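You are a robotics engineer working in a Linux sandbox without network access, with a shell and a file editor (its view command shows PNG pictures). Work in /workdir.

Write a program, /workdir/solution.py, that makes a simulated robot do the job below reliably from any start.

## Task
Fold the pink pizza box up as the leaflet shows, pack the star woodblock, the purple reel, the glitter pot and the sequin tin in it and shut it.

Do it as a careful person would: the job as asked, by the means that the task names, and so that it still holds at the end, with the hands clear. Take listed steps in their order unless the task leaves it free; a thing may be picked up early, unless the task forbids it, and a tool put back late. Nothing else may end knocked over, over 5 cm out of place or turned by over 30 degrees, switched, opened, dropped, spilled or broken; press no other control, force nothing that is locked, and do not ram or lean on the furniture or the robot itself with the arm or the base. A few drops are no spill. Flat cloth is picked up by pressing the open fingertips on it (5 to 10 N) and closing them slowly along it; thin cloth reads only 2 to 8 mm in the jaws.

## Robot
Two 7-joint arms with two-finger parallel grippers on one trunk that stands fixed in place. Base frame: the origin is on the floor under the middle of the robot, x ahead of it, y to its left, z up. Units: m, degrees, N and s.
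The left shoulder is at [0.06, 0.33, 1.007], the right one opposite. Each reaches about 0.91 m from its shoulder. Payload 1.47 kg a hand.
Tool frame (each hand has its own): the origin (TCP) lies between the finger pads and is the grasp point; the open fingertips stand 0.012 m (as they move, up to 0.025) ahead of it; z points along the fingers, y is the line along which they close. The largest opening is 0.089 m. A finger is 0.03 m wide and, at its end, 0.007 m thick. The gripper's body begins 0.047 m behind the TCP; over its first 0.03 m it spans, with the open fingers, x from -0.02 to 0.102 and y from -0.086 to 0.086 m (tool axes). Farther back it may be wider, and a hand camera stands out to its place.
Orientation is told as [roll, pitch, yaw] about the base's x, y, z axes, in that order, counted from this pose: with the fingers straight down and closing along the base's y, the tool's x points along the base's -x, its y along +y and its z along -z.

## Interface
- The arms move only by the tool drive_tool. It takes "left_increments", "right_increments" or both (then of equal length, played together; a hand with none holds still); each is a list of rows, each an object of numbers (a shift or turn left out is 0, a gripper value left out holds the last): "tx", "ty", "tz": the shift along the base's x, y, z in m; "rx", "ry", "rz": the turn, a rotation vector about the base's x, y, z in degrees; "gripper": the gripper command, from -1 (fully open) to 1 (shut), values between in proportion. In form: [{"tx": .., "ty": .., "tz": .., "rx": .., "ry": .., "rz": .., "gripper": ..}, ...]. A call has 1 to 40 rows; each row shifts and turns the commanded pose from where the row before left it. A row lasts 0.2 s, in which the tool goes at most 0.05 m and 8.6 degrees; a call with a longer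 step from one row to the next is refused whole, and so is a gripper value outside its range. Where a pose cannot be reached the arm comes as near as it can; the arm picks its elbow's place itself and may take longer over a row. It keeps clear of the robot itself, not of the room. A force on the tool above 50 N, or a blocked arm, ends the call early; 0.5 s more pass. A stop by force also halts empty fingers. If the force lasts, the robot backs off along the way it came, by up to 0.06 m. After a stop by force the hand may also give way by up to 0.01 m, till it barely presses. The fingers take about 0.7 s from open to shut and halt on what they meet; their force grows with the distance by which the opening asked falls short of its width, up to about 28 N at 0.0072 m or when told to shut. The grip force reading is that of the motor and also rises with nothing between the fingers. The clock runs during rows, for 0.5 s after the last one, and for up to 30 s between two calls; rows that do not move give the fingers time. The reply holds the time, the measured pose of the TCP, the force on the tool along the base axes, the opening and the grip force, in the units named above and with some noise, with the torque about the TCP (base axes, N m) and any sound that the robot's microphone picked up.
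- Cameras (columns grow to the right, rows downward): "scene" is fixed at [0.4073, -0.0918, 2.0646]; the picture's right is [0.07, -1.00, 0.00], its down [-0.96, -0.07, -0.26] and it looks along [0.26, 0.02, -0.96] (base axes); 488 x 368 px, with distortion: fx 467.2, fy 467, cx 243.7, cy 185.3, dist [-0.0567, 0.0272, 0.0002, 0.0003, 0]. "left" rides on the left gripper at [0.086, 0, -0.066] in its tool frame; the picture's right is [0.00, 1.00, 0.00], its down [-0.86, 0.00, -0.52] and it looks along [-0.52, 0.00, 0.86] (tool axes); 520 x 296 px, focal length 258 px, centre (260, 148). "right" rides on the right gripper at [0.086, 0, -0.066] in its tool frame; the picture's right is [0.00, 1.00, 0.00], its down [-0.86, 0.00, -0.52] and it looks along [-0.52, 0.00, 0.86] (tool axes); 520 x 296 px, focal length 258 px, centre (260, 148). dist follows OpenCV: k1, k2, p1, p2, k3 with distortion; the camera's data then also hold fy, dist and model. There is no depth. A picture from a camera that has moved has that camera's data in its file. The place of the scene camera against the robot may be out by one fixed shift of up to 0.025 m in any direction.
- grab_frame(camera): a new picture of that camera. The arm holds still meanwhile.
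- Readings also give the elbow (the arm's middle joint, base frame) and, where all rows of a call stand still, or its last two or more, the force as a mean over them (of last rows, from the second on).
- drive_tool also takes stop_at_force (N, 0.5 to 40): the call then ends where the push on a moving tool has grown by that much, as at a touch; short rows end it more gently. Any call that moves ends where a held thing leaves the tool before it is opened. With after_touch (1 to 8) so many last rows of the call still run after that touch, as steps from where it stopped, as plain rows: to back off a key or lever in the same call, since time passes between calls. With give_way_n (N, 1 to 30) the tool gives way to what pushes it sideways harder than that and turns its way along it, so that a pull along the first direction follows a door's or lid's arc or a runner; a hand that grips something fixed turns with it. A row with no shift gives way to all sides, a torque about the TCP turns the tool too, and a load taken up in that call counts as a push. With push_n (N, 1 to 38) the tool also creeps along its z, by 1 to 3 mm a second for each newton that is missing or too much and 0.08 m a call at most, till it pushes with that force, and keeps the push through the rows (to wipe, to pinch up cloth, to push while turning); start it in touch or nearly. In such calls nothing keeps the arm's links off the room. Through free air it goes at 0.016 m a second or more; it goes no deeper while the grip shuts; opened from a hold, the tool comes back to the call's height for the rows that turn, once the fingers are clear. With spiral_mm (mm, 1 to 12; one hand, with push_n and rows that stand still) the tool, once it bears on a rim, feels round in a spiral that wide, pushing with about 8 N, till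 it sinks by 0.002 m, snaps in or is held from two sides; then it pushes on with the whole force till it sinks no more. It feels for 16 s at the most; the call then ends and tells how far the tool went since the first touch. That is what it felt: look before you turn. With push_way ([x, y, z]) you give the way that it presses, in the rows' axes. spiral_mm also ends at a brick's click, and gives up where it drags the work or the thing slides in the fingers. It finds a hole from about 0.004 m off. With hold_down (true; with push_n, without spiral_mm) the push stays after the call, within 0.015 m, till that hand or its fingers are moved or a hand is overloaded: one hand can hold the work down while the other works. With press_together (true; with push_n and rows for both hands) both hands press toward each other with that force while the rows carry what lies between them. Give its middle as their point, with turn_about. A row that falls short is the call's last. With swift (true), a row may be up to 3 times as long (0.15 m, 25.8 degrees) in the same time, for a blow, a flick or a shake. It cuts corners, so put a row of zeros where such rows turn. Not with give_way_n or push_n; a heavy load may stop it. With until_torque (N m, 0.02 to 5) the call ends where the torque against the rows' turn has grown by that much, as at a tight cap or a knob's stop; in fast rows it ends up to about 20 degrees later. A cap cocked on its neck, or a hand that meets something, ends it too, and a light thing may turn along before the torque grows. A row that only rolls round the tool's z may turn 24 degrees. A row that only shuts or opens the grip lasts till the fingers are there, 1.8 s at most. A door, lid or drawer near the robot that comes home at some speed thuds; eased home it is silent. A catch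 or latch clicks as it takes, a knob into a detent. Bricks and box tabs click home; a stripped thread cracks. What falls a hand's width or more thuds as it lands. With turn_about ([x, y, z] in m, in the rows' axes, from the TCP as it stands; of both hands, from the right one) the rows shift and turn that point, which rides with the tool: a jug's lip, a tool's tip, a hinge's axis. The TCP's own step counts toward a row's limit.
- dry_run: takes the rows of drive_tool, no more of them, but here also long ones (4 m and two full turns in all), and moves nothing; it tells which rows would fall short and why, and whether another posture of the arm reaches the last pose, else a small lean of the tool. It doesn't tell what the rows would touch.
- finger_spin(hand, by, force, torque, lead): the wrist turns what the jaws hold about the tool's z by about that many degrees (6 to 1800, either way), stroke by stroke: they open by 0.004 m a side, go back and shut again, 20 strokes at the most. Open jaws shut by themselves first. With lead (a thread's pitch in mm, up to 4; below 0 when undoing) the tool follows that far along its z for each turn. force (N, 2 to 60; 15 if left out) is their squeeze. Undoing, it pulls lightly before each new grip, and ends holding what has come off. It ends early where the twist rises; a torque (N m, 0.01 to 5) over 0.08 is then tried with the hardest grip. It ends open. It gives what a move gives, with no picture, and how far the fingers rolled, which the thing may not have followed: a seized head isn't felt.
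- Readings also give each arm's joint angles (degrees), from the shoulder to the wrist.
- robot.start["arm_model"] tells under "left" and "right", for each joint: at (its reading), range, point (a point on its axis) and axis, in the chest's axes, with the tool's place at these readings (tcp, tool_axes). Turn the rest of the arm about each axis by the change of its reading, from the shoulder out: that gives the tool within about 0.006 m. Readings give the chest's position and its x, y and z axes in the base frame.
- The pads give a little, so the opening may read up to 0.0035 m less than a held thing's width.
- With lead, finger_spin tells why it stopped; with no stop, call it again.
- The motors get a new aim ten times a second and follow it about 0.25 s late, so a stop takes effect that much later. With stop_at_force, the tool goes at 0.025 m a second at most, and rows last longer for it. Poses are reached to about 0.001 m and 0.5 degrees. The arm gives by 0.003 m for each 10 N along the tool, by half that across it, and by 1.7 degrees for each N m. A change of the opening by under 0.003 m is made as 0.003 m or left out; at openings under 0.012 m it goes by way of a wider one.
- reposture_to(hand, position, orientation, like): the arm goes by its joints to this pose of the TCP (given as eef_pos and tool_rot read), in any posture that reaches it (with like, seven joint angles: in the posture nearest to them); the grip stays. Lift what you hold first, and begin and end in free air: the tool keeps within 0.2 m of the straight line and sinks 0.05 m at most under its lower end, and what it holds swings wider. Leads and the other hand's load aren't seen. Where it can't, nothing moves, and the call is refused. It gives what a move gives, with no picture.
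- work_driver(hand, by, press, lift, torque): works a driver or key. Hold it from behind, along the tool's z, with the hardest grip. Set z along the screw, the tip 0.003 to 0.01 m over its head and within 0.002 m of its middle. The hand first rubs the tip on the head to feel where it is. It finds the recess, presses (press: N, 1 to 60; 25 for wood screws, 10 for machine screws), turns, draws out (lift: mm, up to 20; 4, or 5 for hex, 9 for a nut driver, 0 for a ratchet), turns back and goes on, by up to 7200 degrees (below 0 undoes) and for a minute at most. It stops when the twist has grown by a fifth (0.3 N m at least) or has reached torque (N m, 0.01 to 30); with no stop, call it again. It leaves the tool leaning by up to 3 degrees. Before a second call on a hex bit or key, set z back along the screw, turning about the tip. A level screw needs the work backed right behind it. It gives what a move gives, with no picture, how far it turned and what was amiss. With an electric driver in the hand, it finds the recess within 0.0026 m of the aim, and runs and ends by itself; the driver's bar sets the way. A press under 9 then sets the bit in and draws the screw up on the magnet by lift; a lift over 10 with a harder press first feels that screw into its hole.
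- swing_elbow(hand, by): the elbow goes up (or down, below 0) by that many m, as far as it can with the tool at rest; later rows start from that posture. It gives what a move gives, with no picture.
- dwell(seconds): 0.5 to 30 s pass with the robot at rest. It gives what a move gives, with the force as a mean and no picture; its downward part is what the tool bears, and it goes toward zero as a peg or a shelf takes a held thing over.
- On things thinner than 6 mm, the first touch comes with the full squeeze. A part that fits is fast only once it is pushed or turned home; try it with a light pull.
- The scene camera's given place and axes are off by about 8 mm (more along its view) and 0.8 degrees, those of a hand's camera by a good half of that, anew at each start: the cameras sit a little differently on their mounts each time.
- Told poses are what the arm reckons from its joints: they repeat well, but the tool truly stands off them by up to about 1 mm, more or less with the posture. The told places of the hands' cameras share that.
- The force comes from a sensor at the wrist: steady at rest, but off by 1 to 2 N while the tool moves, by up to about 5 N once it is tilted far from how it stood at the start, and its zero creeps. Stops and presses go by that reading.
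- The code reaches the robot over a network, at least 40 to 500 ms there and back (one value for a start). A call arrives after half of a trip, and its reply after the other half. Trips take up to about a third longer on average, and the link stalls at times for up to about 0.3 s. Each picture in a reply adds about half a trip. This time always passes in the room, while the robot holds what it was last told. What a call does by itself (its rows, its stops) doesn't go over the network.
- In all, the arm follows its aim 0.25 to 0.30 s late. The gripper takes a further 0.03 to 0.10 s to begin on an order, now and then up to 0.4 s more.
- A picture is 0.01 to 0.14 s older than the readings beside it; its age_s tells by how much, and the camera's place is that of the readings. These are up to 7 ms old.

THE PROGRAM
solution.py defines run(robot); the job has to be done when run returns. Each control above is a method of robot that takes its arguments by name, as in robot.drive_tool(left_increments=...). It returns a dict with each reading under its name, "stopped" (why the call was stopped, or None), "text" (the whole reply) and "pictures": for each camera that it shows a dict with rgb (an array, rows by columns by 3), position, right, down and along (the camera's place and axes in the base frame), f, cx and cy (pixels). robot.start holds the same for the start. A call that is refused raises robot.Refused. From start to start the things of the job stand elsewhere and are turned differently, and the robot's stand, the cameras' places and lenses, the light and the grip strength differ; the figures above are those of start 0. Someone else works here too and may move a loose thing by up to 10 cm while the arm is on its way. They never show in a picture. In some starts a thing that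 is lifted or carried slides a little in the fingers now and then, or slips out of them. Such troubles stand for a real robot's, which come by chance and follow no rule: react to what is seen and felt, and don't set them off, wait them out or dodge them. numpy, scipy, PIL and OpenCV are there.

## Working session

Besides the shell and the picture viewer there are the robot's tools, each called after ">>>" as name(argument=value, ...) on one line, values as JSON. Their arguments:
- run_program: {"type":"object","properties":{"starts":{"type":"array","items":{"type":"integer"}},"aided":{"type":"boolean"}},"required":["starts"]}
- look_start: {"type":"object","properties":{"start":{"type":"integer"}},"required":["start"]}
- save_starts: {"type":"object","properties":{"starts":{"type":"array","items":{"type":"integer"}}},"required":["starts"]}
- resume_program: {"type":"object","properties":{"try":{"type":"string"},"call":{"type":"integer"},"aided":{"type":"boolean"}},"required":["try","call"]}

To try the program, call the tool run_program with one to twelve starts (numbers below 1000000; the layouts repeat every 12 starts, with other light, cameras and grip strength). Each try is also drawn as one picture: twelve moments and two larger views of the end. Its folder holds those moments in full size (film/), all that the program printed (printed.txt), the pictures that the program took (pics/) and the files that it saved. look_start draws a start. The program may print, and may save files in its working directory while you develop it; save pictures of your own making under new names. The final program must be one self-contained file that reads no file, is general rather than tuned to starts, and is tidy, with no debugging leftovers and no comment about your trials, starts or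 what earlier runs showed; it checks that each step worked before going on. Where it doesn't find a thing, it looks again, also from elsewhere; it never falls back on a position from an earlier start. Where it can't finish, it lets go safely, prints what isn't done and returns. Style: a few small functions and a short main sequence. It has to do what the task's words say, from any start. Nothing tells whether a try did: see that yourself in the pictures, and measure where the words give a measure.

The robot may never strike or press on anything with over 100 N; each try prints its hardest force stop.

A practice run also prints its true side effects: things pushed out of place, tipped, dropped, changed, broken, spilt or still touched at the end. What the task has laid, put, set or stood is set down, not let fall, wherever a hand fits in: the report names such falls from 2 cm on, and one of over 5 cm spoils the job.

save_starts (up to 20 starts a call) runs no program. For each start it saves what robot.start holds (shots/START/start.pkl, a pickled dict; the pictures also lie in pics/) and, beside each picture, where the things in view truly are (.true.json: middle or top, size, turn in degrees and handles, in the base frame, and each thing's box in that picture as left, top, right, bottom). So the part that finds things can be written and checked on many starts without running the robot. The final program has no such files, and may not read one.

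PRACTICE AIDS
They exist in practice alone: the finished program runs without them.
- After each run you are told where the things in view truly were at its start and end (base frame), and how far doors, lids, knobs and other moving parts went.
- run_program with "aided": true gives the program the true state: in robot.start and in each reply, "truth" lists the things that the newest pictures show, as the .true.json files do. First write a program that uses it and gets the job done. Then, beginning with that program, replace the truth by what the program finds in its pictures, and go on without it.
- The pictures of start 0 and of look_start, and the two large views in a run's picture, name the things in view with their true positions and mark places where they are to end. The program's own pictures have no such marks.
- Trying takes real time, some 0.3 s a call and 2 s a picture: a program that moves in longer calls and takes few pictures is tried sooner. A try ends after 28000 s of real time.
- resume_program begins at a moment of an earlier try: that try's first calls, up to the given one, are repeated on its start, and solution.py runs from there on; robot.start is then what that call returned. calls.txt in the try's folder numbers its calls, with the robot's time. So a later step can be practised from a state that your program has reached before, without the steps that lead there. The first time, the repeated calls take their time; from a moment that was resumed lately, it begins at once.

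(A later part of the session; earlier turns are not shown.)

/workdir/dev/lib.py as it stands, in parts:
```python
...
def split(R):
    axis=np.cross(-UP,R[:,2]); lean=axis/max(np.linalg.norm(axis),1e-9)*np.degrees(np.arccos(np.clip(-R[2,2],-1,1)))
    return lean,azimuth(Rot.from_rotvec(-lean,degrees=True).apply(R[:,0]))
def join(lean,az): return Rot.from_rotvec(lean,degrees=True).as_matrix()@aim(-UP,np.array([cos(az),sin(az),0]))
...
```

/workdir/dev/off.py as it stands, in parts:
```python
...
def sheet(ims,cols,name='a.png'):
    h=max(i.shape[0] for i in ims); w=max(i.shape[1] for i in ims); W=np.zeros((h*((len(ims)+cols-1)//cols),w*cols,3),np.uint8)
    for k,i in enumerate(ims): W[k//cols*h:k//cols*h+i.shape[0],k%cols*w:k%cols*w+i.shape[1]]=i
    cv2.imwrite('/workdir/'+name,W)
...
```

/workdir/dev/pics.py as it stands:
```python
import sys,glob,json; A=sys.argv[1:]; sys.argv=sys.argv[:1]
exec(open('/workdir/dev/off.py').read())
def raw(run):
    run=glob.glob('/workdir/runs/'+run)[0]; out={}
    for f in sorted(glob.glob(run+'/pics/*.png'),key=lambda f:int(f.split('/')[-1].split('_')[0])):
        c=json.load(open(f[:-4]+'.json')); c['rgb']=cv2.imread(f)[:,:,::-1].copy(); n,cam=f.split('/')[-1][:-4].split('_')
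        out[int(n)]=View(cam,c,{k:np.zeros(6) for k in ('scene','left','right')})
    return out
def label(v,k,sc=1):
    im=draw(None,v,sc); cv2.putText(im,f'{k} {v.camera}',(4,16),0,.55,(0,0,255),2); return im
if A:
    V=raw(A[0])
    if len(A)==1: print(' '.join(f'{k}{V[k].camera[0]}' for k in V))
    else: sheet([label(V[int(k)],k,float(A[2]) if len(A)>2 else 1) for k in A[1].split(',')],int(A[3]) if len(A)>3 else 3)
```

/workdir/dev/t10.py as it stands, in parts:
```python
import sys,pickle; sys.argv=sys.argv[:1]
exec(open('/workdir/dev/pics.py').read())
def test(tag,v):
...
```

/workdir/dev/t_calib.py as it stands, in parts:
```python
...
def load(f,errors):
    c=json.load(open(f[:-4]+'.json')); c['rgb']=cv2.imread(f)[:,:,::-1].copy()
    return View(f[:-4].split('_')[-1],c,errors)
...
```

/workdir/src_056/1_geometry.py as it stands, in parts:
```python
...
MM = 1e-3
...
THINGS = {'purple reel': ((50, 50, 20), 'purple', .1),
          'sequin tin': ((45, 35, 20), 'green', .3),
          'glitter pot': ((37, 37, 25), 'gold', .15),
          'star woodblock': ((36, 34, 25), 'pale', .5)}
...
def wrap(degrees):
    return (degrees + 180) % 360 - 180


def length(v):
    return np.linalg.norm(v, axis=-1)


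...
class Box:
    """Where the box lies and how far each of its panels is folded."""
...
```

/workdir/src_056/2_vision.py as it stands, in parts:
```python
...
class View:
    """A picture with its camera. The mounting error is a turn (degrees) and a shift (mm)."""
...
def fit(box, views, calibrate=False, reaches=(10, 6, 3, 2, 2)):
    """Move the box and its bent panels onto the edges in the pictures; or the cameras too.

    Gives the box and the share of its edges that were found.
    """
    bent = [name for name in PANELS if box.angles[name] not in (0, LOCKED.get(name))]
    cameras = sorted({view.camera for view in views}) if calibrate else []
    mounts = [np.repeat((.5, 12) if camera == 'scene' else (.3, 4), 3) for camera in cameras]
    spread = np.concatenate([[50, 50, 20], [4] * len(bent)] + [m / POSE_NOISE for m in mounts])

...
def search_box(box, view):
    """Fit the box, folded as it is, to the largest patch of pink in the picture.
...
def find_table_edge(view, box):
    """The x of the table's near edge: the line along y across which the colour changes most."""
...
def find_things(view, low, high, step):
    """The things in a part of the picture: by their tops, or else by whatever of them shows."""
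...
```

>>> save_starts(starts=[140,141,142,143,144,145,146,147,148,149,150,151,152,153,154,155,156,157,158,159])

```text
shots/140: start.pkl, pics/000_scene.true.json, pics/000_right.true.json, pics/000_left.true.json
shots/141: start.pkl, pics/000_scene.true.json, pics/000_right.true.json, pics/000_left.true.json
shots/142: start.pkl, pics/000_scene.true.json, pics/000_right.true.json, pics/000_left.true.json
shots/143: start.pkl, pics/000_scene.true.json, pics/000_right.true.json, pics/000_left.true.json
shots/144: start.pkl, pics/000_scene.true.json, pics/000_right.true.json, pics/000_left.true.json
shots/145: start.pkl, pics/000_scene.true.json, pics/000_right.true.json, pics/000_left.true.json
shots/146: start.pkl, pics/000_scene.true.json, pics/000_right.true.json, pics/000_left.true.json
shots/147: start.pkl, pics/000_scene.true.json, pics/000_right.true.json, pics/000_left.true.json
shots/148: start.pkl, pics/000_scene.true.json, pics/000_right.true.json, pics/000_left.true.json
shots/149: start.pkl, pics/000_scene.true.json, pics/000_right.true.json, pics/000_left.true.json
shots/150: start.pkl, pics/000_scene.true.json, pics/000_right.true.json, pics/000_left.true.json
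shots/151: start.pkl, pics/000_scene.true.json, pics/000_right.true.json, pics/000_left.true.json
shots/152: start.pkl, pics/000_scene.true.json, pics/000_right.true.json, pics/000_left.true.json
shots/153: start.pkl, pics/000_scene.true.json, pics/000_right.true.json, pics/000_left.true.json
shots/154: start.pkl, pics/000_scene.true.json, pics/000_right.true.json, pics/000_left.true.json
shots/155: start.pkl, pics/000_scene.true.json, pics/000_right.true.json, pics/000_left.true.json
shots/156: start.pkl, pics/000_scene.true.json, pics/000_right.true.json, pics/000_left.true.json
shots/157: start.pkl, pics/000_scene.true.json, pics/000_right.true.json, pics/000_left.true.json
shots/158: start.pkl, pics/000_scene.true.json, pics/000_right.true.json, pics/000_left.true.json
shots/159: start.pkl, pics/000_scene.true.json, pics/000_right.true.json, pics/000_left.true.json
```

```bash
cd /workdir; cat > dev/t11.py <<'EOF'
import sys,pickle; sys.argv=sys.argv[:1]
exec(open('/workdir/dev/pics.py').read())
ims=[];E=[]
for n in range(100,160):
    s=pickle.load(open(f'/workdir/shots/{n}/start.pkl','rb')); v=View('scene',s['pictures']['scene'],{'scene':np.zeros(6)})
    el=np.degrees(np.arcsin(-v.given[2,2])); E.append((el,n,v))
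E.sort(key=lambda e:e[0])
print(' '.join(f'{n}:{el:.0f}' for el,n,v in E))
for el,n,v in E[:20]:
    im=cv2.resize(v.rgb[:,:,::-1].astype(np.uint8),(300,226),interpolation=cv2.INTER_AREA); cv2.putText(im,f'{n} {np.round(v.eye,1).tolist()}',(2,14),0,.5,(0,0,255),1); ims.append(im)
sheet(ims,5)
EOF
python3 dev/t11.py
```

```text
142:32 131:48 107:60 109:61 106:62 116:63 125:65 154:66 145:66 158:66 113:66 157:67 134:67 143:68 148:68 130:68 129:69 139:69 121:69 117:69 133:70 119:70 124:70 118:70 147:70 137:71 155:71 132:71 146:71 156:72 140:72 126:72 122:72 112:73 144:73 136:74 151:74 110:75 153:75 111:75 115:75 141:76 149:76 105:76 120:76 152:76 101:77 138:77 128:78 100:78 103:78 123:79 159:79 104:79 108:79 135:80 127:81 102:82 150:82 114:83
```

View /workdir/a.png

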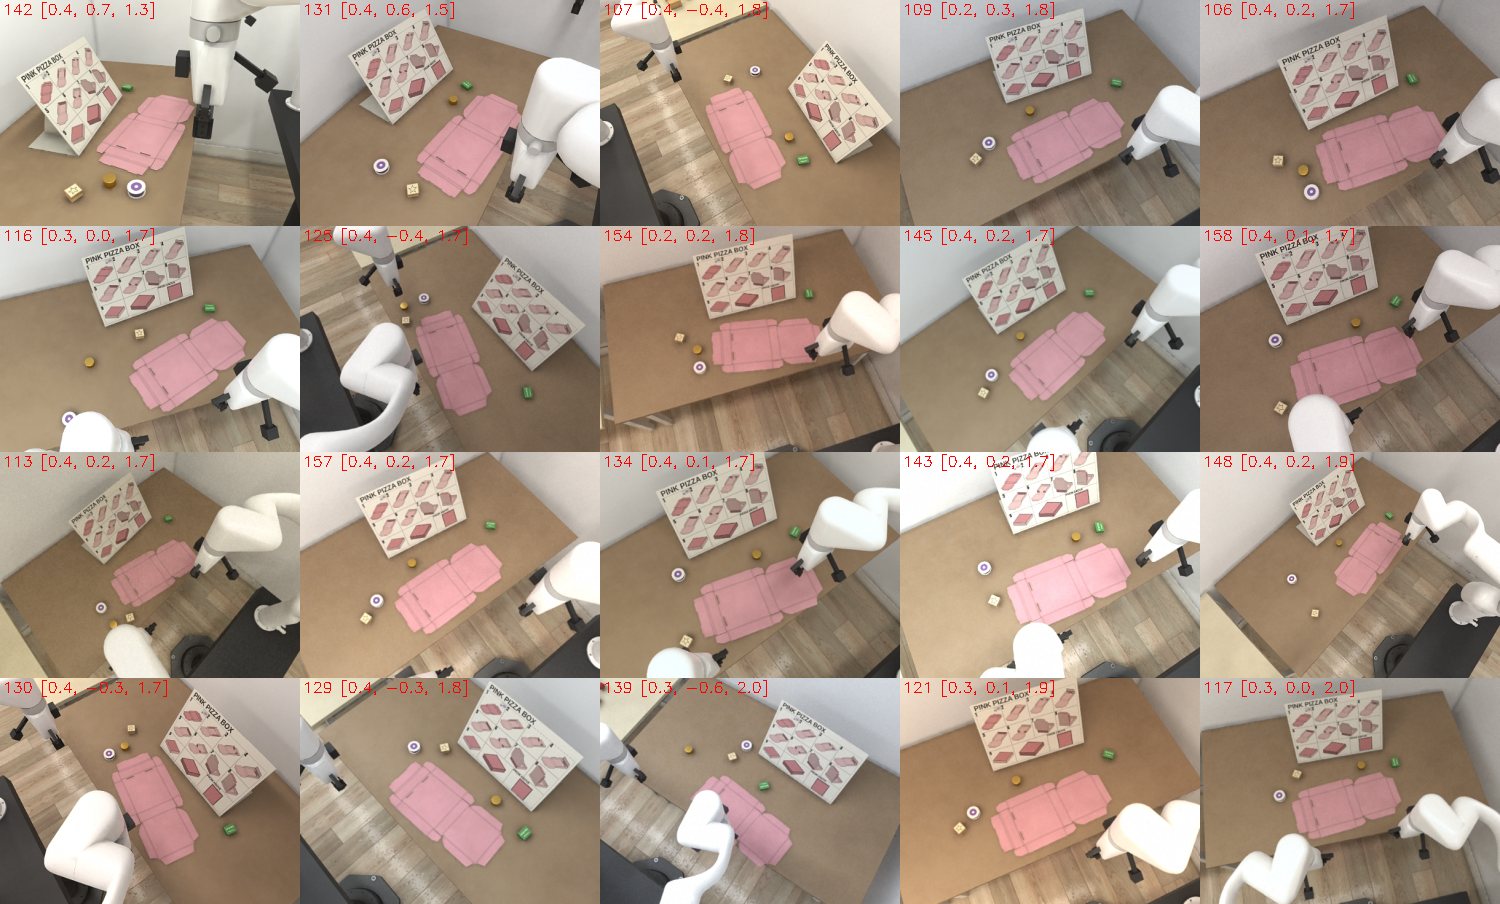

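```bash
cd /workdir; python3 -c "
import json;t=json.load(open('shots/142/pics/000_scene.true.json'));print(type(t), str(t)[:600])"; cat > dev/t12.py <<'EOF'
import sys,pickle; sys.argv=sys.argv[:1]
exec(open('/workdir/dev/pics.py').read())
from multiprocessing import Pool
def one(n):
    s=pickle.load(open(f'/workdir/shots/{n}/start.pkl','rb')); v=View('scene',s['pictures']['scene'],{'scene':np.zeros(6)})
    T=json.load(open(f'/workdir/shots/{n}/pics/000_scene.true.json')); T=T if isinstance(T,list) else T['things']; T={t['name']:t for t in T}
    box,q=search_box(Box(np.zeros(3),0),v); t=T['pink pizza box']
    e0=length(box.origin[:2]-t['centre'][:2])/MM; dy=wrap(box.yaw-t['yaw'])
    box2,q2=fit(box,[v],calibrate=True); e1=length(box2.origin[:2]-t['centre'][:2])/MM
    v.errors['scene'][:]=0
    edge=find_table_edge(v,box)-(box.origin[0]-t['centre'][0])
    seen=find_things(v,(.47,-.8),(1.03,.8),.002); o=''
    for k in THINGS:
        if k in T:
            d=length(seen[k].middle[:2]-T[k]['centre'][:2])/MM if k in seen else -1
            if d<0 or d>45 or seen[k].fallen: o+=f' {k.split()[1]}:{d:.0f}'+('F' if k in seen and seen[k].fallen else '')
    return n,q,f'{n} L{n%12} q{q:.2f} e{e0:.0f} y{dy:.0f} | cal q{q2:.2f} e{e1:.0f} | edge {edge:.3f}'+o, bool(o) or q<.62 or abs(dy)>4 or abs(edge-(.531 if n%12==0 else .48))>.008
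with Pool(4) as p: R=p.map(one,range(100,160))
for n,q,s,bad in R:
    if bad: print(s)
print(np.round(sorted(r[1] for r in R),2)[::4]*100)
EOF
time python3 dev/t12.py
```

```text
<class 'dict'> {'time_s': 0.0, 'things': [{'name': 'pink pizza box', 'centre': [0.655, 0.031, 0.741], 'size': [0.163, 0.173, 0.003], 'yaw': 169.0, 'tilt': 0, 'foot_top_z': [0.74, 0.743], 'box': [180, 194, 283, 259]}, {'name': 'star woodblock', 'centre': [0.769, 0.324, 0.752], 'size': [0.036, 0.034, 0.025], 'yaw': -120.0, 'tilt': 0, 'foot_top_z': [0.74, 0.765], 'box': [104, 298, 135, 330]}, {'name': 'pink pizza box inside', 'top': [0.655, 0.029, 0.743], 'size': [0.136, 0.136], 'yaw': 169.0}, {'name': 'purple reel', 'centre': [0.611, 0.269, 0.75], 'size': [0.05, 0.05, 0.02], 'yaw': 140.0, 'tilt': 0, 'foot_top_
101 L5 q0.75 e11 y-1 | cal q0.75 e11 | edge 0.477 tin:-1 pot:-1
105 L9 q0.84 e31 y0 | cal q0.84 e31 | edge 0.480 tin:-1
113 L5 q0.80 e4 y-0 | cal q0.81 e7 | edge 0.551 pot:-1
116 L8 q0.90 e8 y0 | cal q0.90 e8 | edge 0.478 reel:-1
118 L10 q0.81 e6 y-0 | cal q0.82 e2 | edge 0.479 reel:-1
120 L0 q0.90 e13 y0 | cal q0.90 e13 | edge 0.530 woodblock:291
126 L6 q0.55 e10 y2 | cal q0.68 e11 | edge 0.472
132 L0 q0.70 e12 y1 | cal q0.84 e8 | edge 0.522
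139 L7 q0.35 e43 y-7 | cal q0.66 e16 | edge 0.450
142 L10 q0.58 e28 y1 | cal q0.83 e9 | edge 0.472
[35. 68. 72. 76. 77. 80. 81. 82. 84. 86. 87. 88. 89. 90. 90.]
real	0m24.134s
user	0m46.411s
sys	0m1.132s
```

```bash
cd /workdir; ls; wc -l src/*.py; cat dev/t12.py
```

```text
__pycache__
a.png
all_scene.png
b.png
dev
dev_old
leaf.png
pics
runs
shots
solution.py
src
src_044
src_045
src_056
start0
  227 src/1_geometry.py
  267 src/2_vision.py
  197 src/3_hand.py
  121 src/4_place.py
  284 src/5_fold.py
  251 src/6_pack.py
   84 src/7_main.py
 1431 total
import sys,pickle; sys.argv=sys.argv[:1]
exec(open('/workdir/dev/pics.py').read())
from multiprocessing import Pool
def one(n):
    s=pickle.load(open(f'/workdir/shots/{n}/start.pkl','rb')); v=View('scene',s['pictures']['scene'],{'scene':np.zeros(6)})
    T=json.load(open(f'/workdir/shots/{n}/pics/000_scene.true.json')); T=T if isinstance(T,list) else T['things']; T={t['name']:t for t in T}
    box,q=search_box(Box(np.zeros(3),0),v); t=T['pink pizza box']
    e0=length(box.origin[:2]-t['centre'][:2])/MM; dy=wrap(box.yaw-t['yaw'])
    box2,q2=fit(box,[v],calibrate=True); e1=length(box2.origin[:2]-t['centre'][:2])/MM
    v.errors['scene'][:]=0
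    edge=find_table_edge(v,box)-(box.origin[0]-t['centre'][0])
    seen=find_things(v,(.47,-.8),(1.03,.8),.002); o=''
    for k in THINGS:
        if k in T:
            d=length(seen[k].middle[:2]-T[k]['centre'][:2])/MM if k in seen else -1
            if d<0 or d>45 or seen[k].fallen: o+=f' {k.split()[1]}:{d:.0f}'+('F' if k in seen and seen[k].fallen else '')
    return n,q,f'{n} L{n%12} q{q:.2f} e{e0:.0f} y{dy:.0f} | cal q{q2:.2f} e{e1:.0f} | edge {edge:.3f}'+o, bool(o) or q<.62 or abs(dy)>4 or abs(edge-(.531 if n%12==0 else .48))>.008
with Pool(4) as p: R=p.map(one,range(100,160))
for n,q,s,bad in R:
    if bad: print(s)
print(np.round(sorted(r[1] for r in R),2)[::4]*100)
```

```bash
cd /workdir; cat src/1_geometry.py src/2_vision.py
```

```text
"""Fold the pink pizza box as its leaflet shows, pack four things in it and shut it.

The card is too thin to be taken off the table top, so each first fold is begun from
below, where that part of the blank juts out over the table's edge. One hand holds the
box down while the other creases. Lengths on the box are in mm, all others in m.
"""
import re
from collections import namedtuple

import cv2
import numpy as np
from scipy.spatial.transform import Rotation

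MM = 1e-3
UP = np.array([0., 0., 1.])
TABLE = .74
OPEN = .0889
SIDE = {'left': 1, 'right': -1}
FINGERS_DOWN = np.diag([-1., 1., -1.])
WRIST_BEHIND, WRIST_ASIDE = .247, .076  # the wrist joint, from the TCP
ARM_REACH = .638  # from the shoulder to the wrist joint
HAND_CAMERA = np.array([.086, 0., -.066])
HAND_CAMERA_TILT = 31.2

# size in mm, the colour that tells the thing, and the least share of it in its top
THINGS = {'purple reel': ((50, 50, 20), 'purple', .1),
          'sequin tin': ((45, 35, 20), 'green', .3),
          'glitter pot': ((37, 37, 25), 'gold', .15),
          'star woodblock': ((36, 34, 25), 'pale', .5)}

# as seen from above; yaw is that of the long side, and fallen means lying on its side
Thing = namedtuple('Thing', 'name middle yaw fallen')


class Failed(Exception):
    """A step did not do what it should."""


# ---------------------------------------------------------------- geometry

def sin(degrees):
    return np.sin(np.radians(degrees))


def cos(degrees):
    return np.cos(np.radians(degrees))


def wrap(degrees):
    return (degrees + 180) % 360 - 180


def length(v):
    return np.linalg.norm(v, axis=-1)


def unit(v):
    return v / np.maximum(length(v), 1e-9)[..., None]


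def level(v):
    return v * (1, 1, 0)


def azimuth(v):
    return np.degrees(np.arctan2(v[1], v[0]))


def heading(degrees):
    return np.array([cos(degrees), sin(degrees), 0.])


def turned(rotation_vector):
    return Rotation.from_rotvec(rotation_vector, degrees=True).as_matrix()


def turn_between(R0, R1):
    return Rotation.from_matrix(R1 @ R0.T).as_rotvec(degrees=True)


def sweep(first, last, step=8):
    return np.linspace(first, last, int(np.ceil(abs(last - first) / step)) + 1)


def shoulder(side):
    return np.array([.06, .33 * SIDE[side], 1.007])


def aim(along, camera):
    """Tool axes with the fingers along one direction and the hand's camera toward another."""
    z = unit(along)
    x = unit(camera - z * (z @ camera))
    return np.stack([x, np.cross(z, x), z], axis=1)


def leaning(toward, tilt, camera):
    return aim(unit(toward) * sin(tilt) - UP * cos(tilt), camera)


def lean_and_yaw(R):
    lean = unit(np.cross(-UP, R[:, 2])) * np.degrees(np.arccos(np.clip(-R[2, 2], -1, 1)))
    return lean, azimuth(turned(-lean) @ R[:, 0])


def tip_ahead(opening):
    """How far the fingertips stand ahead of the TCP."""
    return np.sqrt(.055 ** 2 - (opening / 2 - .009) ** 2) - .030


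def by_tip(tip, R, opening):
    """The pose (position, axes, opening) that has the middle of the fingertips at tip."""
    return tip - R[:, 2] * tip_ahead(opening), R, opening


def touching(point, push, R, opening=0., finger=None):
    """The pose in which the shut fingers, or the one on that side, meet a face at point."""
    signs = (-1, 1) if finger is None else (np.sign(R[:, 1] @ finger),)
    profile = ((0, 0), (7, 0), (13, -10))
    corners = [(x, s * y, z) for x in (-15, 15) for s in signs for y, z in profile]
    tip = point - push * max(np.array(corners) @ R.T @ push) * MM
    return by_tip(tip - R[:, 1] * np.mean(signs) * opening / 2, R, opening)


def spanning(first, second, camera):
    """The pose that has one fingertip at each of two points."""
    along = np.cross(camera, second - first)
    return by_tip((first + second) / 2, aim(-along * np.sign(along[2]), camera),
                  length(second - first))


# ---------------------------------------------------------------- the box

def blank():
    """Each panel's parent, the way it points from its crease, and its outline, lying flat.

    x runs across the blank and y toward the lid. An outline begins and ends on its crease.
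    """
    def mirrored(*half):
        return list(half) + [(-x, y) for x, y in reversed(half)]

    panels = {
        'floor': (None, None, mirrored((81.5, -86.5), (81.5, 86.5))),
        'front wall': ('floor', (0, -1), mirrored((83, -86.5), (83, -125))),
        'wall top': ('front wall', (0, -1), mirrored((79.5, -125), (79.5, -131))),
        'inner wall': ('wall top', (0, -1), mirrored(
            (79.5, -131), (76.5, -168), (63, -168), (63, -171), (27, -171), (27, -168))),
        'back wall': ('floor', (0, 1), mirrored((81, 86.5), (81, 125))),
        'lid': ('back wall', (0, 1), mirrored((77, 125), (77, 288))),
        'flap': ('lid', (0, 1), mirrored((71.5, 288), (60, 318))),
    }
    for s in (-1, 1):
        for name, parent, out, outline in (
                ('side', 'floor', (s, 0),
                 [(81.5, -83.5), (120, -83.5), (120, 83.5), (81.5, 83.5)]),
                ('front ear', ('side', s), (0, -1),
                 [(118, -83.5), (118, -114), (108.5, -132.5), (85, -132.5), (85, -83.5)]),
                ('back ear', ('side', s), (0, 1),
                 [(118, 83.5), (118, 108.5), (107, 128.5), (85, 128.5), (85, 83.5)]),
                ('wing', 'lid', (s, 0),
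                 [(77, 131), (89, 135.5), (99, 146), (107, 163), (107, 269.5), (77, 281)])):
            panels[name, s] = (parent, out, [(s * x, y) for x, y in outline])
    return {name: (parent, out, np.array(outline, float))
            for name, (parent, out, outline) in panels.items()}


PANELS = blank()
LOCKED = {'front wall': 89, 'wall top': 82, 'inner wall': 97,  # the angles that the tabs hold
          **{(name, s): 89 for name in ('side', 'front ear') for s in (-1, 1)}}


def rim(name):
    """Points round a panel, the outward direction at each, and whether the card is cut there."""
    outline = PANELS[name][2]
    following = np.roll(outline, -1, axis=0)
    winding = np.sign(np.sum(outline[:, 0] * following[:, 1] - outline[:, 1] * following[:, 0]))
    creases = [other[[0, -1]] for parent, _, other in PANELS.values() if parent == name]
    rows = []
    for i, (a, b) in enumerate(zip(outline, following)):
        along = unit(b - a)
        out = winding * np.array([along[1], -along[0]])
        creased = i == len(outline) - 1 or any(abs((c - a) @ out).max() < .1 for c in creases)
        count = int(length(b - a) // 5)
        rows += [(*(a + (b - a) * (k + .5) / count), *out, not creased) for k in range(count)]
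    rows = np.array(rows)
    return rows[:, :2], rows[:, 2:4], rows[:, 4] > 0


RIMS = {name: rim(name) for name in PANELS}


class Box:
    """Where the box lies and how far each of its panels is folded."""

    def __init__(self, origin, yaw, mirror=1, angles=None):
        self.origin = level(origin) + UP * TABLE
        self.yaw = yaw
        self.mirror = mirror
        self.angles = dict(angles or dict.fromkeys(PANELS, 0.))
        self.ex = heading(yaw) * mirror
        self.ey = heading(yaw + 90)

    def changed(self, shift=0., turn=0., angles=()):
        return Box(self.origin + shift, self.yaw + turn, self.mirror,
                   {**self.angles, **dict(angles)})

    def at(self, x, y, z=0):
        return self.origin + (self.ex * x + self.ey * y + UP * z) * MM

    def local(self, point):
        return (point - self.origin) @ np.array([self.ex, self.ey, UP]).T / MM

    def frame(self, name):
        """A panel's axes, and where the flat blank's origin gets to with it, mid-card."""
        parent, out, outline = PANELS[name]
        if parent is None:
            return np.stack([self.ex, self.ey, UP], axis=1), self.at(0, 0, 1.5)
        axes, origin = self.frame(parent)
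        crease = np.append(outline[0], 0) * MM
        folded = axes @ turned(np.array([out[1], -out[0], 0]) * self.angles[name])
        return folded, origin + (axes - folded) @ crease

    def faces(self, eye):
        """Each panel's axes, and the origin of the face that it turns to that point."""
        for name in PANELS:
            axes, origin = self.frame(name)
            toward = axes[:, 2] * np.sign((eye - origin) @ axes[:, 2])
            yield name, axes[:, :2].T * MM, origin + toward * 1.5 * MM, toward


# ---------------------------------------------------------------- seeing

class View:
    """A picture with its camera. The mounting error is a turn (degrees) and a shift (mm)."""

    def __init__(self, camera, picture, errors):
        self.camera, self.picture, self.errors = camera, picture, errors
        self.rgb = np.asarray(picture['rgb'], np.float32)
        self.pink = cv2.GaussianBlur(self.rgb @ np.float32([1, -2, 1]), (0, 0), .7)
        self.given = np.array([picture[axis] for axis in ('right', 'down', 'along')], float).T
        self.eye = np.array(picture['position'], float)

    def pixels(self, points, nudge=0.):
        error, lens = self.errors[self.camera] + nudge, self.picture
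        seen = ((points - self.eye) @ self.given - error[3:] * MM) @ turned(error[:3])
        x, y = np.moveaxis(seen[..., :2] / np.maximum(seen[..., 2:], .02), -1, 0).clip(-3, 3)
        k1, k2, p1, p2, k3 = lens.get('dist', np.zeros(5))
        r = np.minimum(x * x + y * y, 1)
        gain = 1 + r * (k1 + r * (k2 + r * k3))
        u = lens['f'] * (x * gain + 2 * p1 * x * y + p2 * (r + 2 * x * x)) + lens['cx']
        v = lens.get('fy', lens['f']) * (y * gain + 2 * p2 * x * y + p1 * (r + 2 * y * y))
        return np.stack([u, v + lens['cy']], axis=-1) - .5

    def shows(self, pixels, margin=2):
        far = np.array(self.pink.shape[::-1]) - 1 - margin
        return ((pixels > margin) & (pixels < far)).all(axis=-1)

    def plan(self, low, high, step, height):
        """The picture redrawn on a level grid, and the grid's points."""
        x, y = np.meshgrid(*(np.arange(a, b, step) for a, b in zip(low[:2], high)), indexing='ij')
        points = np.dstack([x, y, np.full_like(x, TABLE + height)])
        return sample(self.rgb, self.pixels(points)), points


def sample(image, pixels):
    return cv2.remap(image, pixels.astype(np.float32), None, cv2.INTER_LINEAR)


def filled(shape, outlines):
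    mask = np.zeros(shape, np.uint8)
    for outline in outlines:
        cv2.fillPoly(mask, [np.round(outline * 8).astype(np.int32)], 1, shift=3)
    return mask.astype(np.float32)


def disc(radius):
    return cv2.getStructuringElement(cv2.MORPH_ELLIPSE, (2 * round(radius) + 1,) * 2)


def rim_points(box, view):
    faces = box.faces(view.eye)
    return np.concatenate([origin + RIMS[name][0] @ axes for name, axes, origin, _ in faces])


RIM_PANEL = np.concatenate([[i] * len(RIMS[name][0]) for i, name in enumerate(PANELS)])
RIM_IS_CUT = np.concatenate([RIMS[name][2] for name in PANELS])


def expected_edges(box, view):
    """The rim points' pixels and outward normals, and at which of them the pink should end."""
    faces, points = list(box.faces(view.eye)), rim_points(box, view)
    outward = np.concatenate([RIMS[name][1] @ axes for name, axes, _, _ in faces])
    onward = np.concatenate([RIMS[name][1][:, ::-1] * (1, -1) @ axes for name, axes, _, _ in faces])
    pixels = view.pixels(points)
    normals = unit(view.pixels(points + onward) - pixels)[:, ::-1] * (1, -1)
    normals *= np.sign(np.sum(normals * (view.pixels(points + outward) - pixels), 1))[:, None]
    visible, covered = view.shows(pixels), np.zeros(len(points), bool)
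    for i, (name, axes, origin, toward) in enumerate(faces):
        mask = filled(view.pink.shape, [view.pixels(origin + PANELS[name][2] @ axes)])
        over = sample(mask, np.stack([pixels, pixels + 2 * normals])) > .5
        visible &= ~(over[0] & ((points - origin) @ toward < -2 * MM) & (RIM_PANEL != i))
        covered |= over[1]
    return pixels, normals, visible & (RIM_IS_CUT | ~covered)


def pink_drop(view, pixels, normals, offsets):
    """How sharply the pink ends at each offset along each normal; about 1 at the card's edge."""
    spots = pixels[:, None] + normals[:, None] * offsets[:, None]
    drop = 0
    for aside in (-1, 0, 1):
        beside = spots + aside * normals[:, None, ::-1] * (1, -1)
        drop += (sample(view.pink, beside - normals[:, None])
                 - sample(view.pink, beside + normals[:, None])) / 3
    table, card = np.percentile(view.pink, (20, 98))
    return drop * view.shows(spots) / (.5 * max(card - table, 40))


def find_edges(box, view, reach):
    """The rim points that have an edge within that many pixels, their normals, and those edges."""
    pixels, normals, expected = expected_edges(box, view)
    offsets = np.arange(-reach, reach + .1, .25)
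    drop = pink_drop(view, pixels, normals, offsets)
    best = np.argmax(drop * (1 - .4 * abs(offsets) / reach), axis=1)
    found = expected & (drop[np.arange(len(best)), best] > .35) & (abs(offsets[best]) < reach)
    return found, normals[found], (pixels + normals * offsets[best, None])[found], expected


POSE_NOISE = 4  # px; the arm's own error shifts all the edges of a picture alike


def fit(box, views, calibrate=False, reaches=(10, 6, 3, 2, 2)):
    """Move the box and its bent panels onto the edges in the pictures; or the cameras too.

    Gives the box and the share of its edges that were found.
    """
    bent = [name for name in PANELS if box.angles[name] not in (0, LOCKED.get(name))]
    cameras = sorted({view.camera for view in views}) if calibrate else []
    mounts = [np.repeat((.5, 12) if camera == 'scene' else (.3, 4), 3) for camera in cameras]
    spread = np.concatenate([[50, 50, 20], [4] * len(bent)] + [m / POSE_NOISE for m in mounts])

    def model(change):
        angles = {name: box.angles[name] + d for name, d in zip(bent, change[3:])}
        nudges = dict(zip(cameras, change[3 + len(bent):].reshape(-1, 6)))
        return box.changed(change[:3] * MM, change[2], angles), nudges

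    def misses(change, edges):
        trial, nudges = model(change)
        return np.concatenate([
            np.sum((view.pixels(rim_points(trial, view)[found], nudges.get(view.camera, 0.))
                    - spots) * normals, axis=1)
            for view, (found, normals, spots, _) in zip(views, edges)])

    bends = np.zeros(3 + len(bent))
    for reach in reaches:
        edges = [find_edges(box, view, reach) for view in views]
        change = np.zeros(len(spread))
        miss = misses(change, edges)
        slope = np.stack([misses(.01 * d, edges) - miss for d in np.eye(len(spread))], 1) / .01
        so_far = np.concatenate([bends] + [views[0].errors[camera] for camera in cameras])
        for _ in range(8):
            weighted = slope.T / (1 + ((miss + slope @ change) / (reach / 4)) ** 2)
            change = -np.linalg.solve(weighted @ slope + np.diag(spread ** -2.),
                                      weighted @ miss + so_far / spread ** 2)
        box, nudges = model(change)
        bends += change[:len(bends)]
        for camera, nudge in nudges.items():
            views[0].errors[camera] += nudge
    return box, sum(e[0].sum() for e in edges) / max(sum(e[3].sum() for e in edges), 1)


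def scan_fold(box, view, name, low, high):
    """The box with that panel at the angle, within the range, that best explains the picture."""
    def support(angle):
        pixels, normals, expected = expected_edges(box.changed(angles={name: angle}), view)
        drop = pink_drop(view, pixels, normals, np.array([-1., 0., 1.])).max(axis=1)
        return np.sum(drop.clip(0, 1)[expected] - .25)

    return box.changed(angles={name: max(sweep(low, high, 2), key=support)})


def search_box(box, view):
    """Fit the box, folded as it is, to the largest patch of pink in the picture.

    Once folded, its two ends look alike, so it is taken to have turned by little.
    """
    threshold = np.mean(np.percentile(view.pink, (20, 98)))
    pink = cv2.morphologyEx(np.uint8(view.pink > threshold), cv2.MORPH_CLOSE, disc(1))
    count, labels, stats, middles = cv2.connectedComponentsWithStats(pink)
    if count < 2:
        return box, 0.
    largest = 1 + np.argmax(stats[1:, cv2.CC_STAT_AREA])

    def drawn(trial):
        return filled(pink.shape, [view.pixels(origin + PANELS[name][2] @ axes)
                                   for name, axes, origin, _ in trial.faces(view.eye)]) > 0

    def centred(trial):
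        for _ in range(3):
            middle = np.argwhere(drawn(trial)).mean(axis=0)[::-1]
            pixels = view.pixels(trial.origin + np.eye(3) * (1, 1, 0) * MM)
            shift = np.linalg.solve((pixels[:2] - pixels[2]).T, middles[largest] - middle)
            trial = trial.changed(np.append(shift, 0) * MM)
        return trial

    ahead = view.eye + view.given[:, 2] * (TABLE - view.eye[2]) / view.given[2, 2]
    turns = sweep(-30, 30, 6) if box.angles['front wall'] else range(0, 360, 6)
    trials = [centred(box.changed(ahead - box.origin, turn)) for turn in turns]
    trials.sort(key=lambda trial: np.sum(drawn(trial) ^ (labels == largest)))
    other_way = [trial for trial in trials if abs(wrap(trial.yaw - trials[0].yaw)) > 90]
    return max((fit(trial, [view]) for trial in trials[:1] + other_way[:1]), key=lambda f: f[1])


def find_table_edge(view, box):
    """The x of the table's near edge: the line along y across which the colour changes most."""
    middle = box.at(0, 70)
    rgb, points = view.plan(middle - (.32, .45, 0), middle + (-.03, .45, 0), MM, 0)
    colour = cv2.blur(np.log(rgb + 4), (9, 1))
    step = length(colour[6:] - colour[:-6]) * (rgb[6:].min(axis=2) * rgb[:-6].min(axis=2) > 0)
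    profile = np.sort(step, axis=1)[:, :step.shape[1] * 6 // 10].mean(axis=1)
    return points[3 + np.argmax(cv2.blur(profile, (1, 3))), 0, 0]


def tones_of(rgb):
    """Brightness, greenness and blueness."""
    mix = np.float32([[1 / 3, -.5, -1], [1 / 3, 1, 0], [1 / 3, -.5, 1]])
    return cv2.GaussianBlur(np.log(rgb + 4) @ mix, (0, 0), 1)


def colour_classes(rgb, step):
    """Sort a plan's pixels by their tones against those of the bare table."""
    tones = tones_of(rgb)
    brown = (tones[..., 0] > 4.2) & (abs(tones[..., 1] - .03) < .09) & (tones[..., 2] < -.2)
    usual = np.median(tones[brown], axis=0) if brown.any() else np.float32([5, .03, -.4])
    like = np.float32(abs(tones - usual) < (.4, .06, .12)).min(axis=2, keepdims=True)
    window = (round(.12 / step),) * 2
    local = ((cv2.blur(tones * like, window) + .02 * usual)
             / (cv2.blur(like, window)[..., None] + .02))
    bright, green, blue = np.moveaxis(tones - local, 2, 0)
    card = (green < -.06) & (blue < .33)
    lit = (bright > -.75) & ~card
    even = cv2.morphologyEx(tones, cv2.MORPH_GRADIENT, disc(2)).max(axis=2) < .13
    return {'table': lit & (abs(green) < .09) & (abs(blue) < .15) & (bright < .2),
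            'even': even,
            'card': card,
            'purple': lit & (green < -.2),
            'green': lit & (green > .15) & (blue > .05) & (bright < .2),
            'gold': lit & (green > .1) & (blue < .05),
            'pale': lit & (bright > .1) & (bright + blue > .3)}


def patches(odd, ground, step):
    """The patches of a mask that are of a thing's size and have the table or card round them."""
    odd = cv2.morphologyEx(np.uint8(odd), cv2.MORPH_CLOSE, disc(.003 / step))
    for outline in cv2.findContours(odd, cv2.RETR_LIST, cv2.CHAIN_APPROX_SIMPLE)[0]:
        if .018 < np.sqrt(cv2.contourArea(outline)) * step < .09:
            blob = cv2.morphologyEx(filled(odd.shape, [outline]), cv2.MORPH_OPEN, disc(.006 / step))
            around = cv2.dilate(blob, disc(.014 / step)) > cv2.dilate(blob, disc(3))
            if blob.any() and ground[around].mean() >= .5:
                yield blob > 0


def find_things(view, low, high, step):
    """The things in a part of the picture: by their tops, or else by whatever of them shows."""
    rgb, points = view.plan(low, high, step, .022)
    classes = colour_classes(rgb, step)
    ground = classes['table'] | classes['card']
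    tops = classes['purple'] | classes['green'] | classes['gold'] | classes['pale']
    found = []
    for doubt, odd, leeway in ((0, tops, .5), (1, ~ground, .8)):
        for inside in patches(odd, ground, step):
            name = next((name for name, (_, colour, share) in THINGS.items()
                         if classes[colour][inside].mean() > share / (1 + 3 * doubt)), None)
            if name:
                corners = cv2.boxPoints(cv2.minAreaRect(np.float32(points[inside][:, :2] / MM)))
                sides = sorted(np.diff(corners[:3], axis=0), key=length, reverse=True)
                scale = length(np.array(sides)) / THINGS[name][0][:2]
                middle = level(points[inside].mean(axis=0)) + UP * TABLE
                misfit = abs(np.log(scale)).max()
                if misfit < leeway:
                    thing = Thing(name, middle, azimuth(sides[0]), scale[1] < .78)
                    found.append((doubt + misfit, thing))
    return {thing.name: thing for _, thing in sorted(found, key=lambda f: -f[0])}


def likeness(thing, before, after):
    """How well a thing's top in one picture matches what a later one shows at that place."""
    across, depth, height = np.array(THINGS[thing.name][0]) * MM
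    middle, height = thing.middle, depth if thing.fallen else height

    def reliefs(view, half):
        tones = tones_of(view.plan(middle - half, middle + half, MM, height)[0])
        return cv2.split(tones - cv2.GaussianBlur(tones, (0, 0), 5))

    return max(cv2.matchTemplate(new, old, cv2.TM_CCOEFF_NORMED).max() for new, old
               in zip(reliefs(after, .55 * across + .008), reliefs(before, .55 * across)))
```

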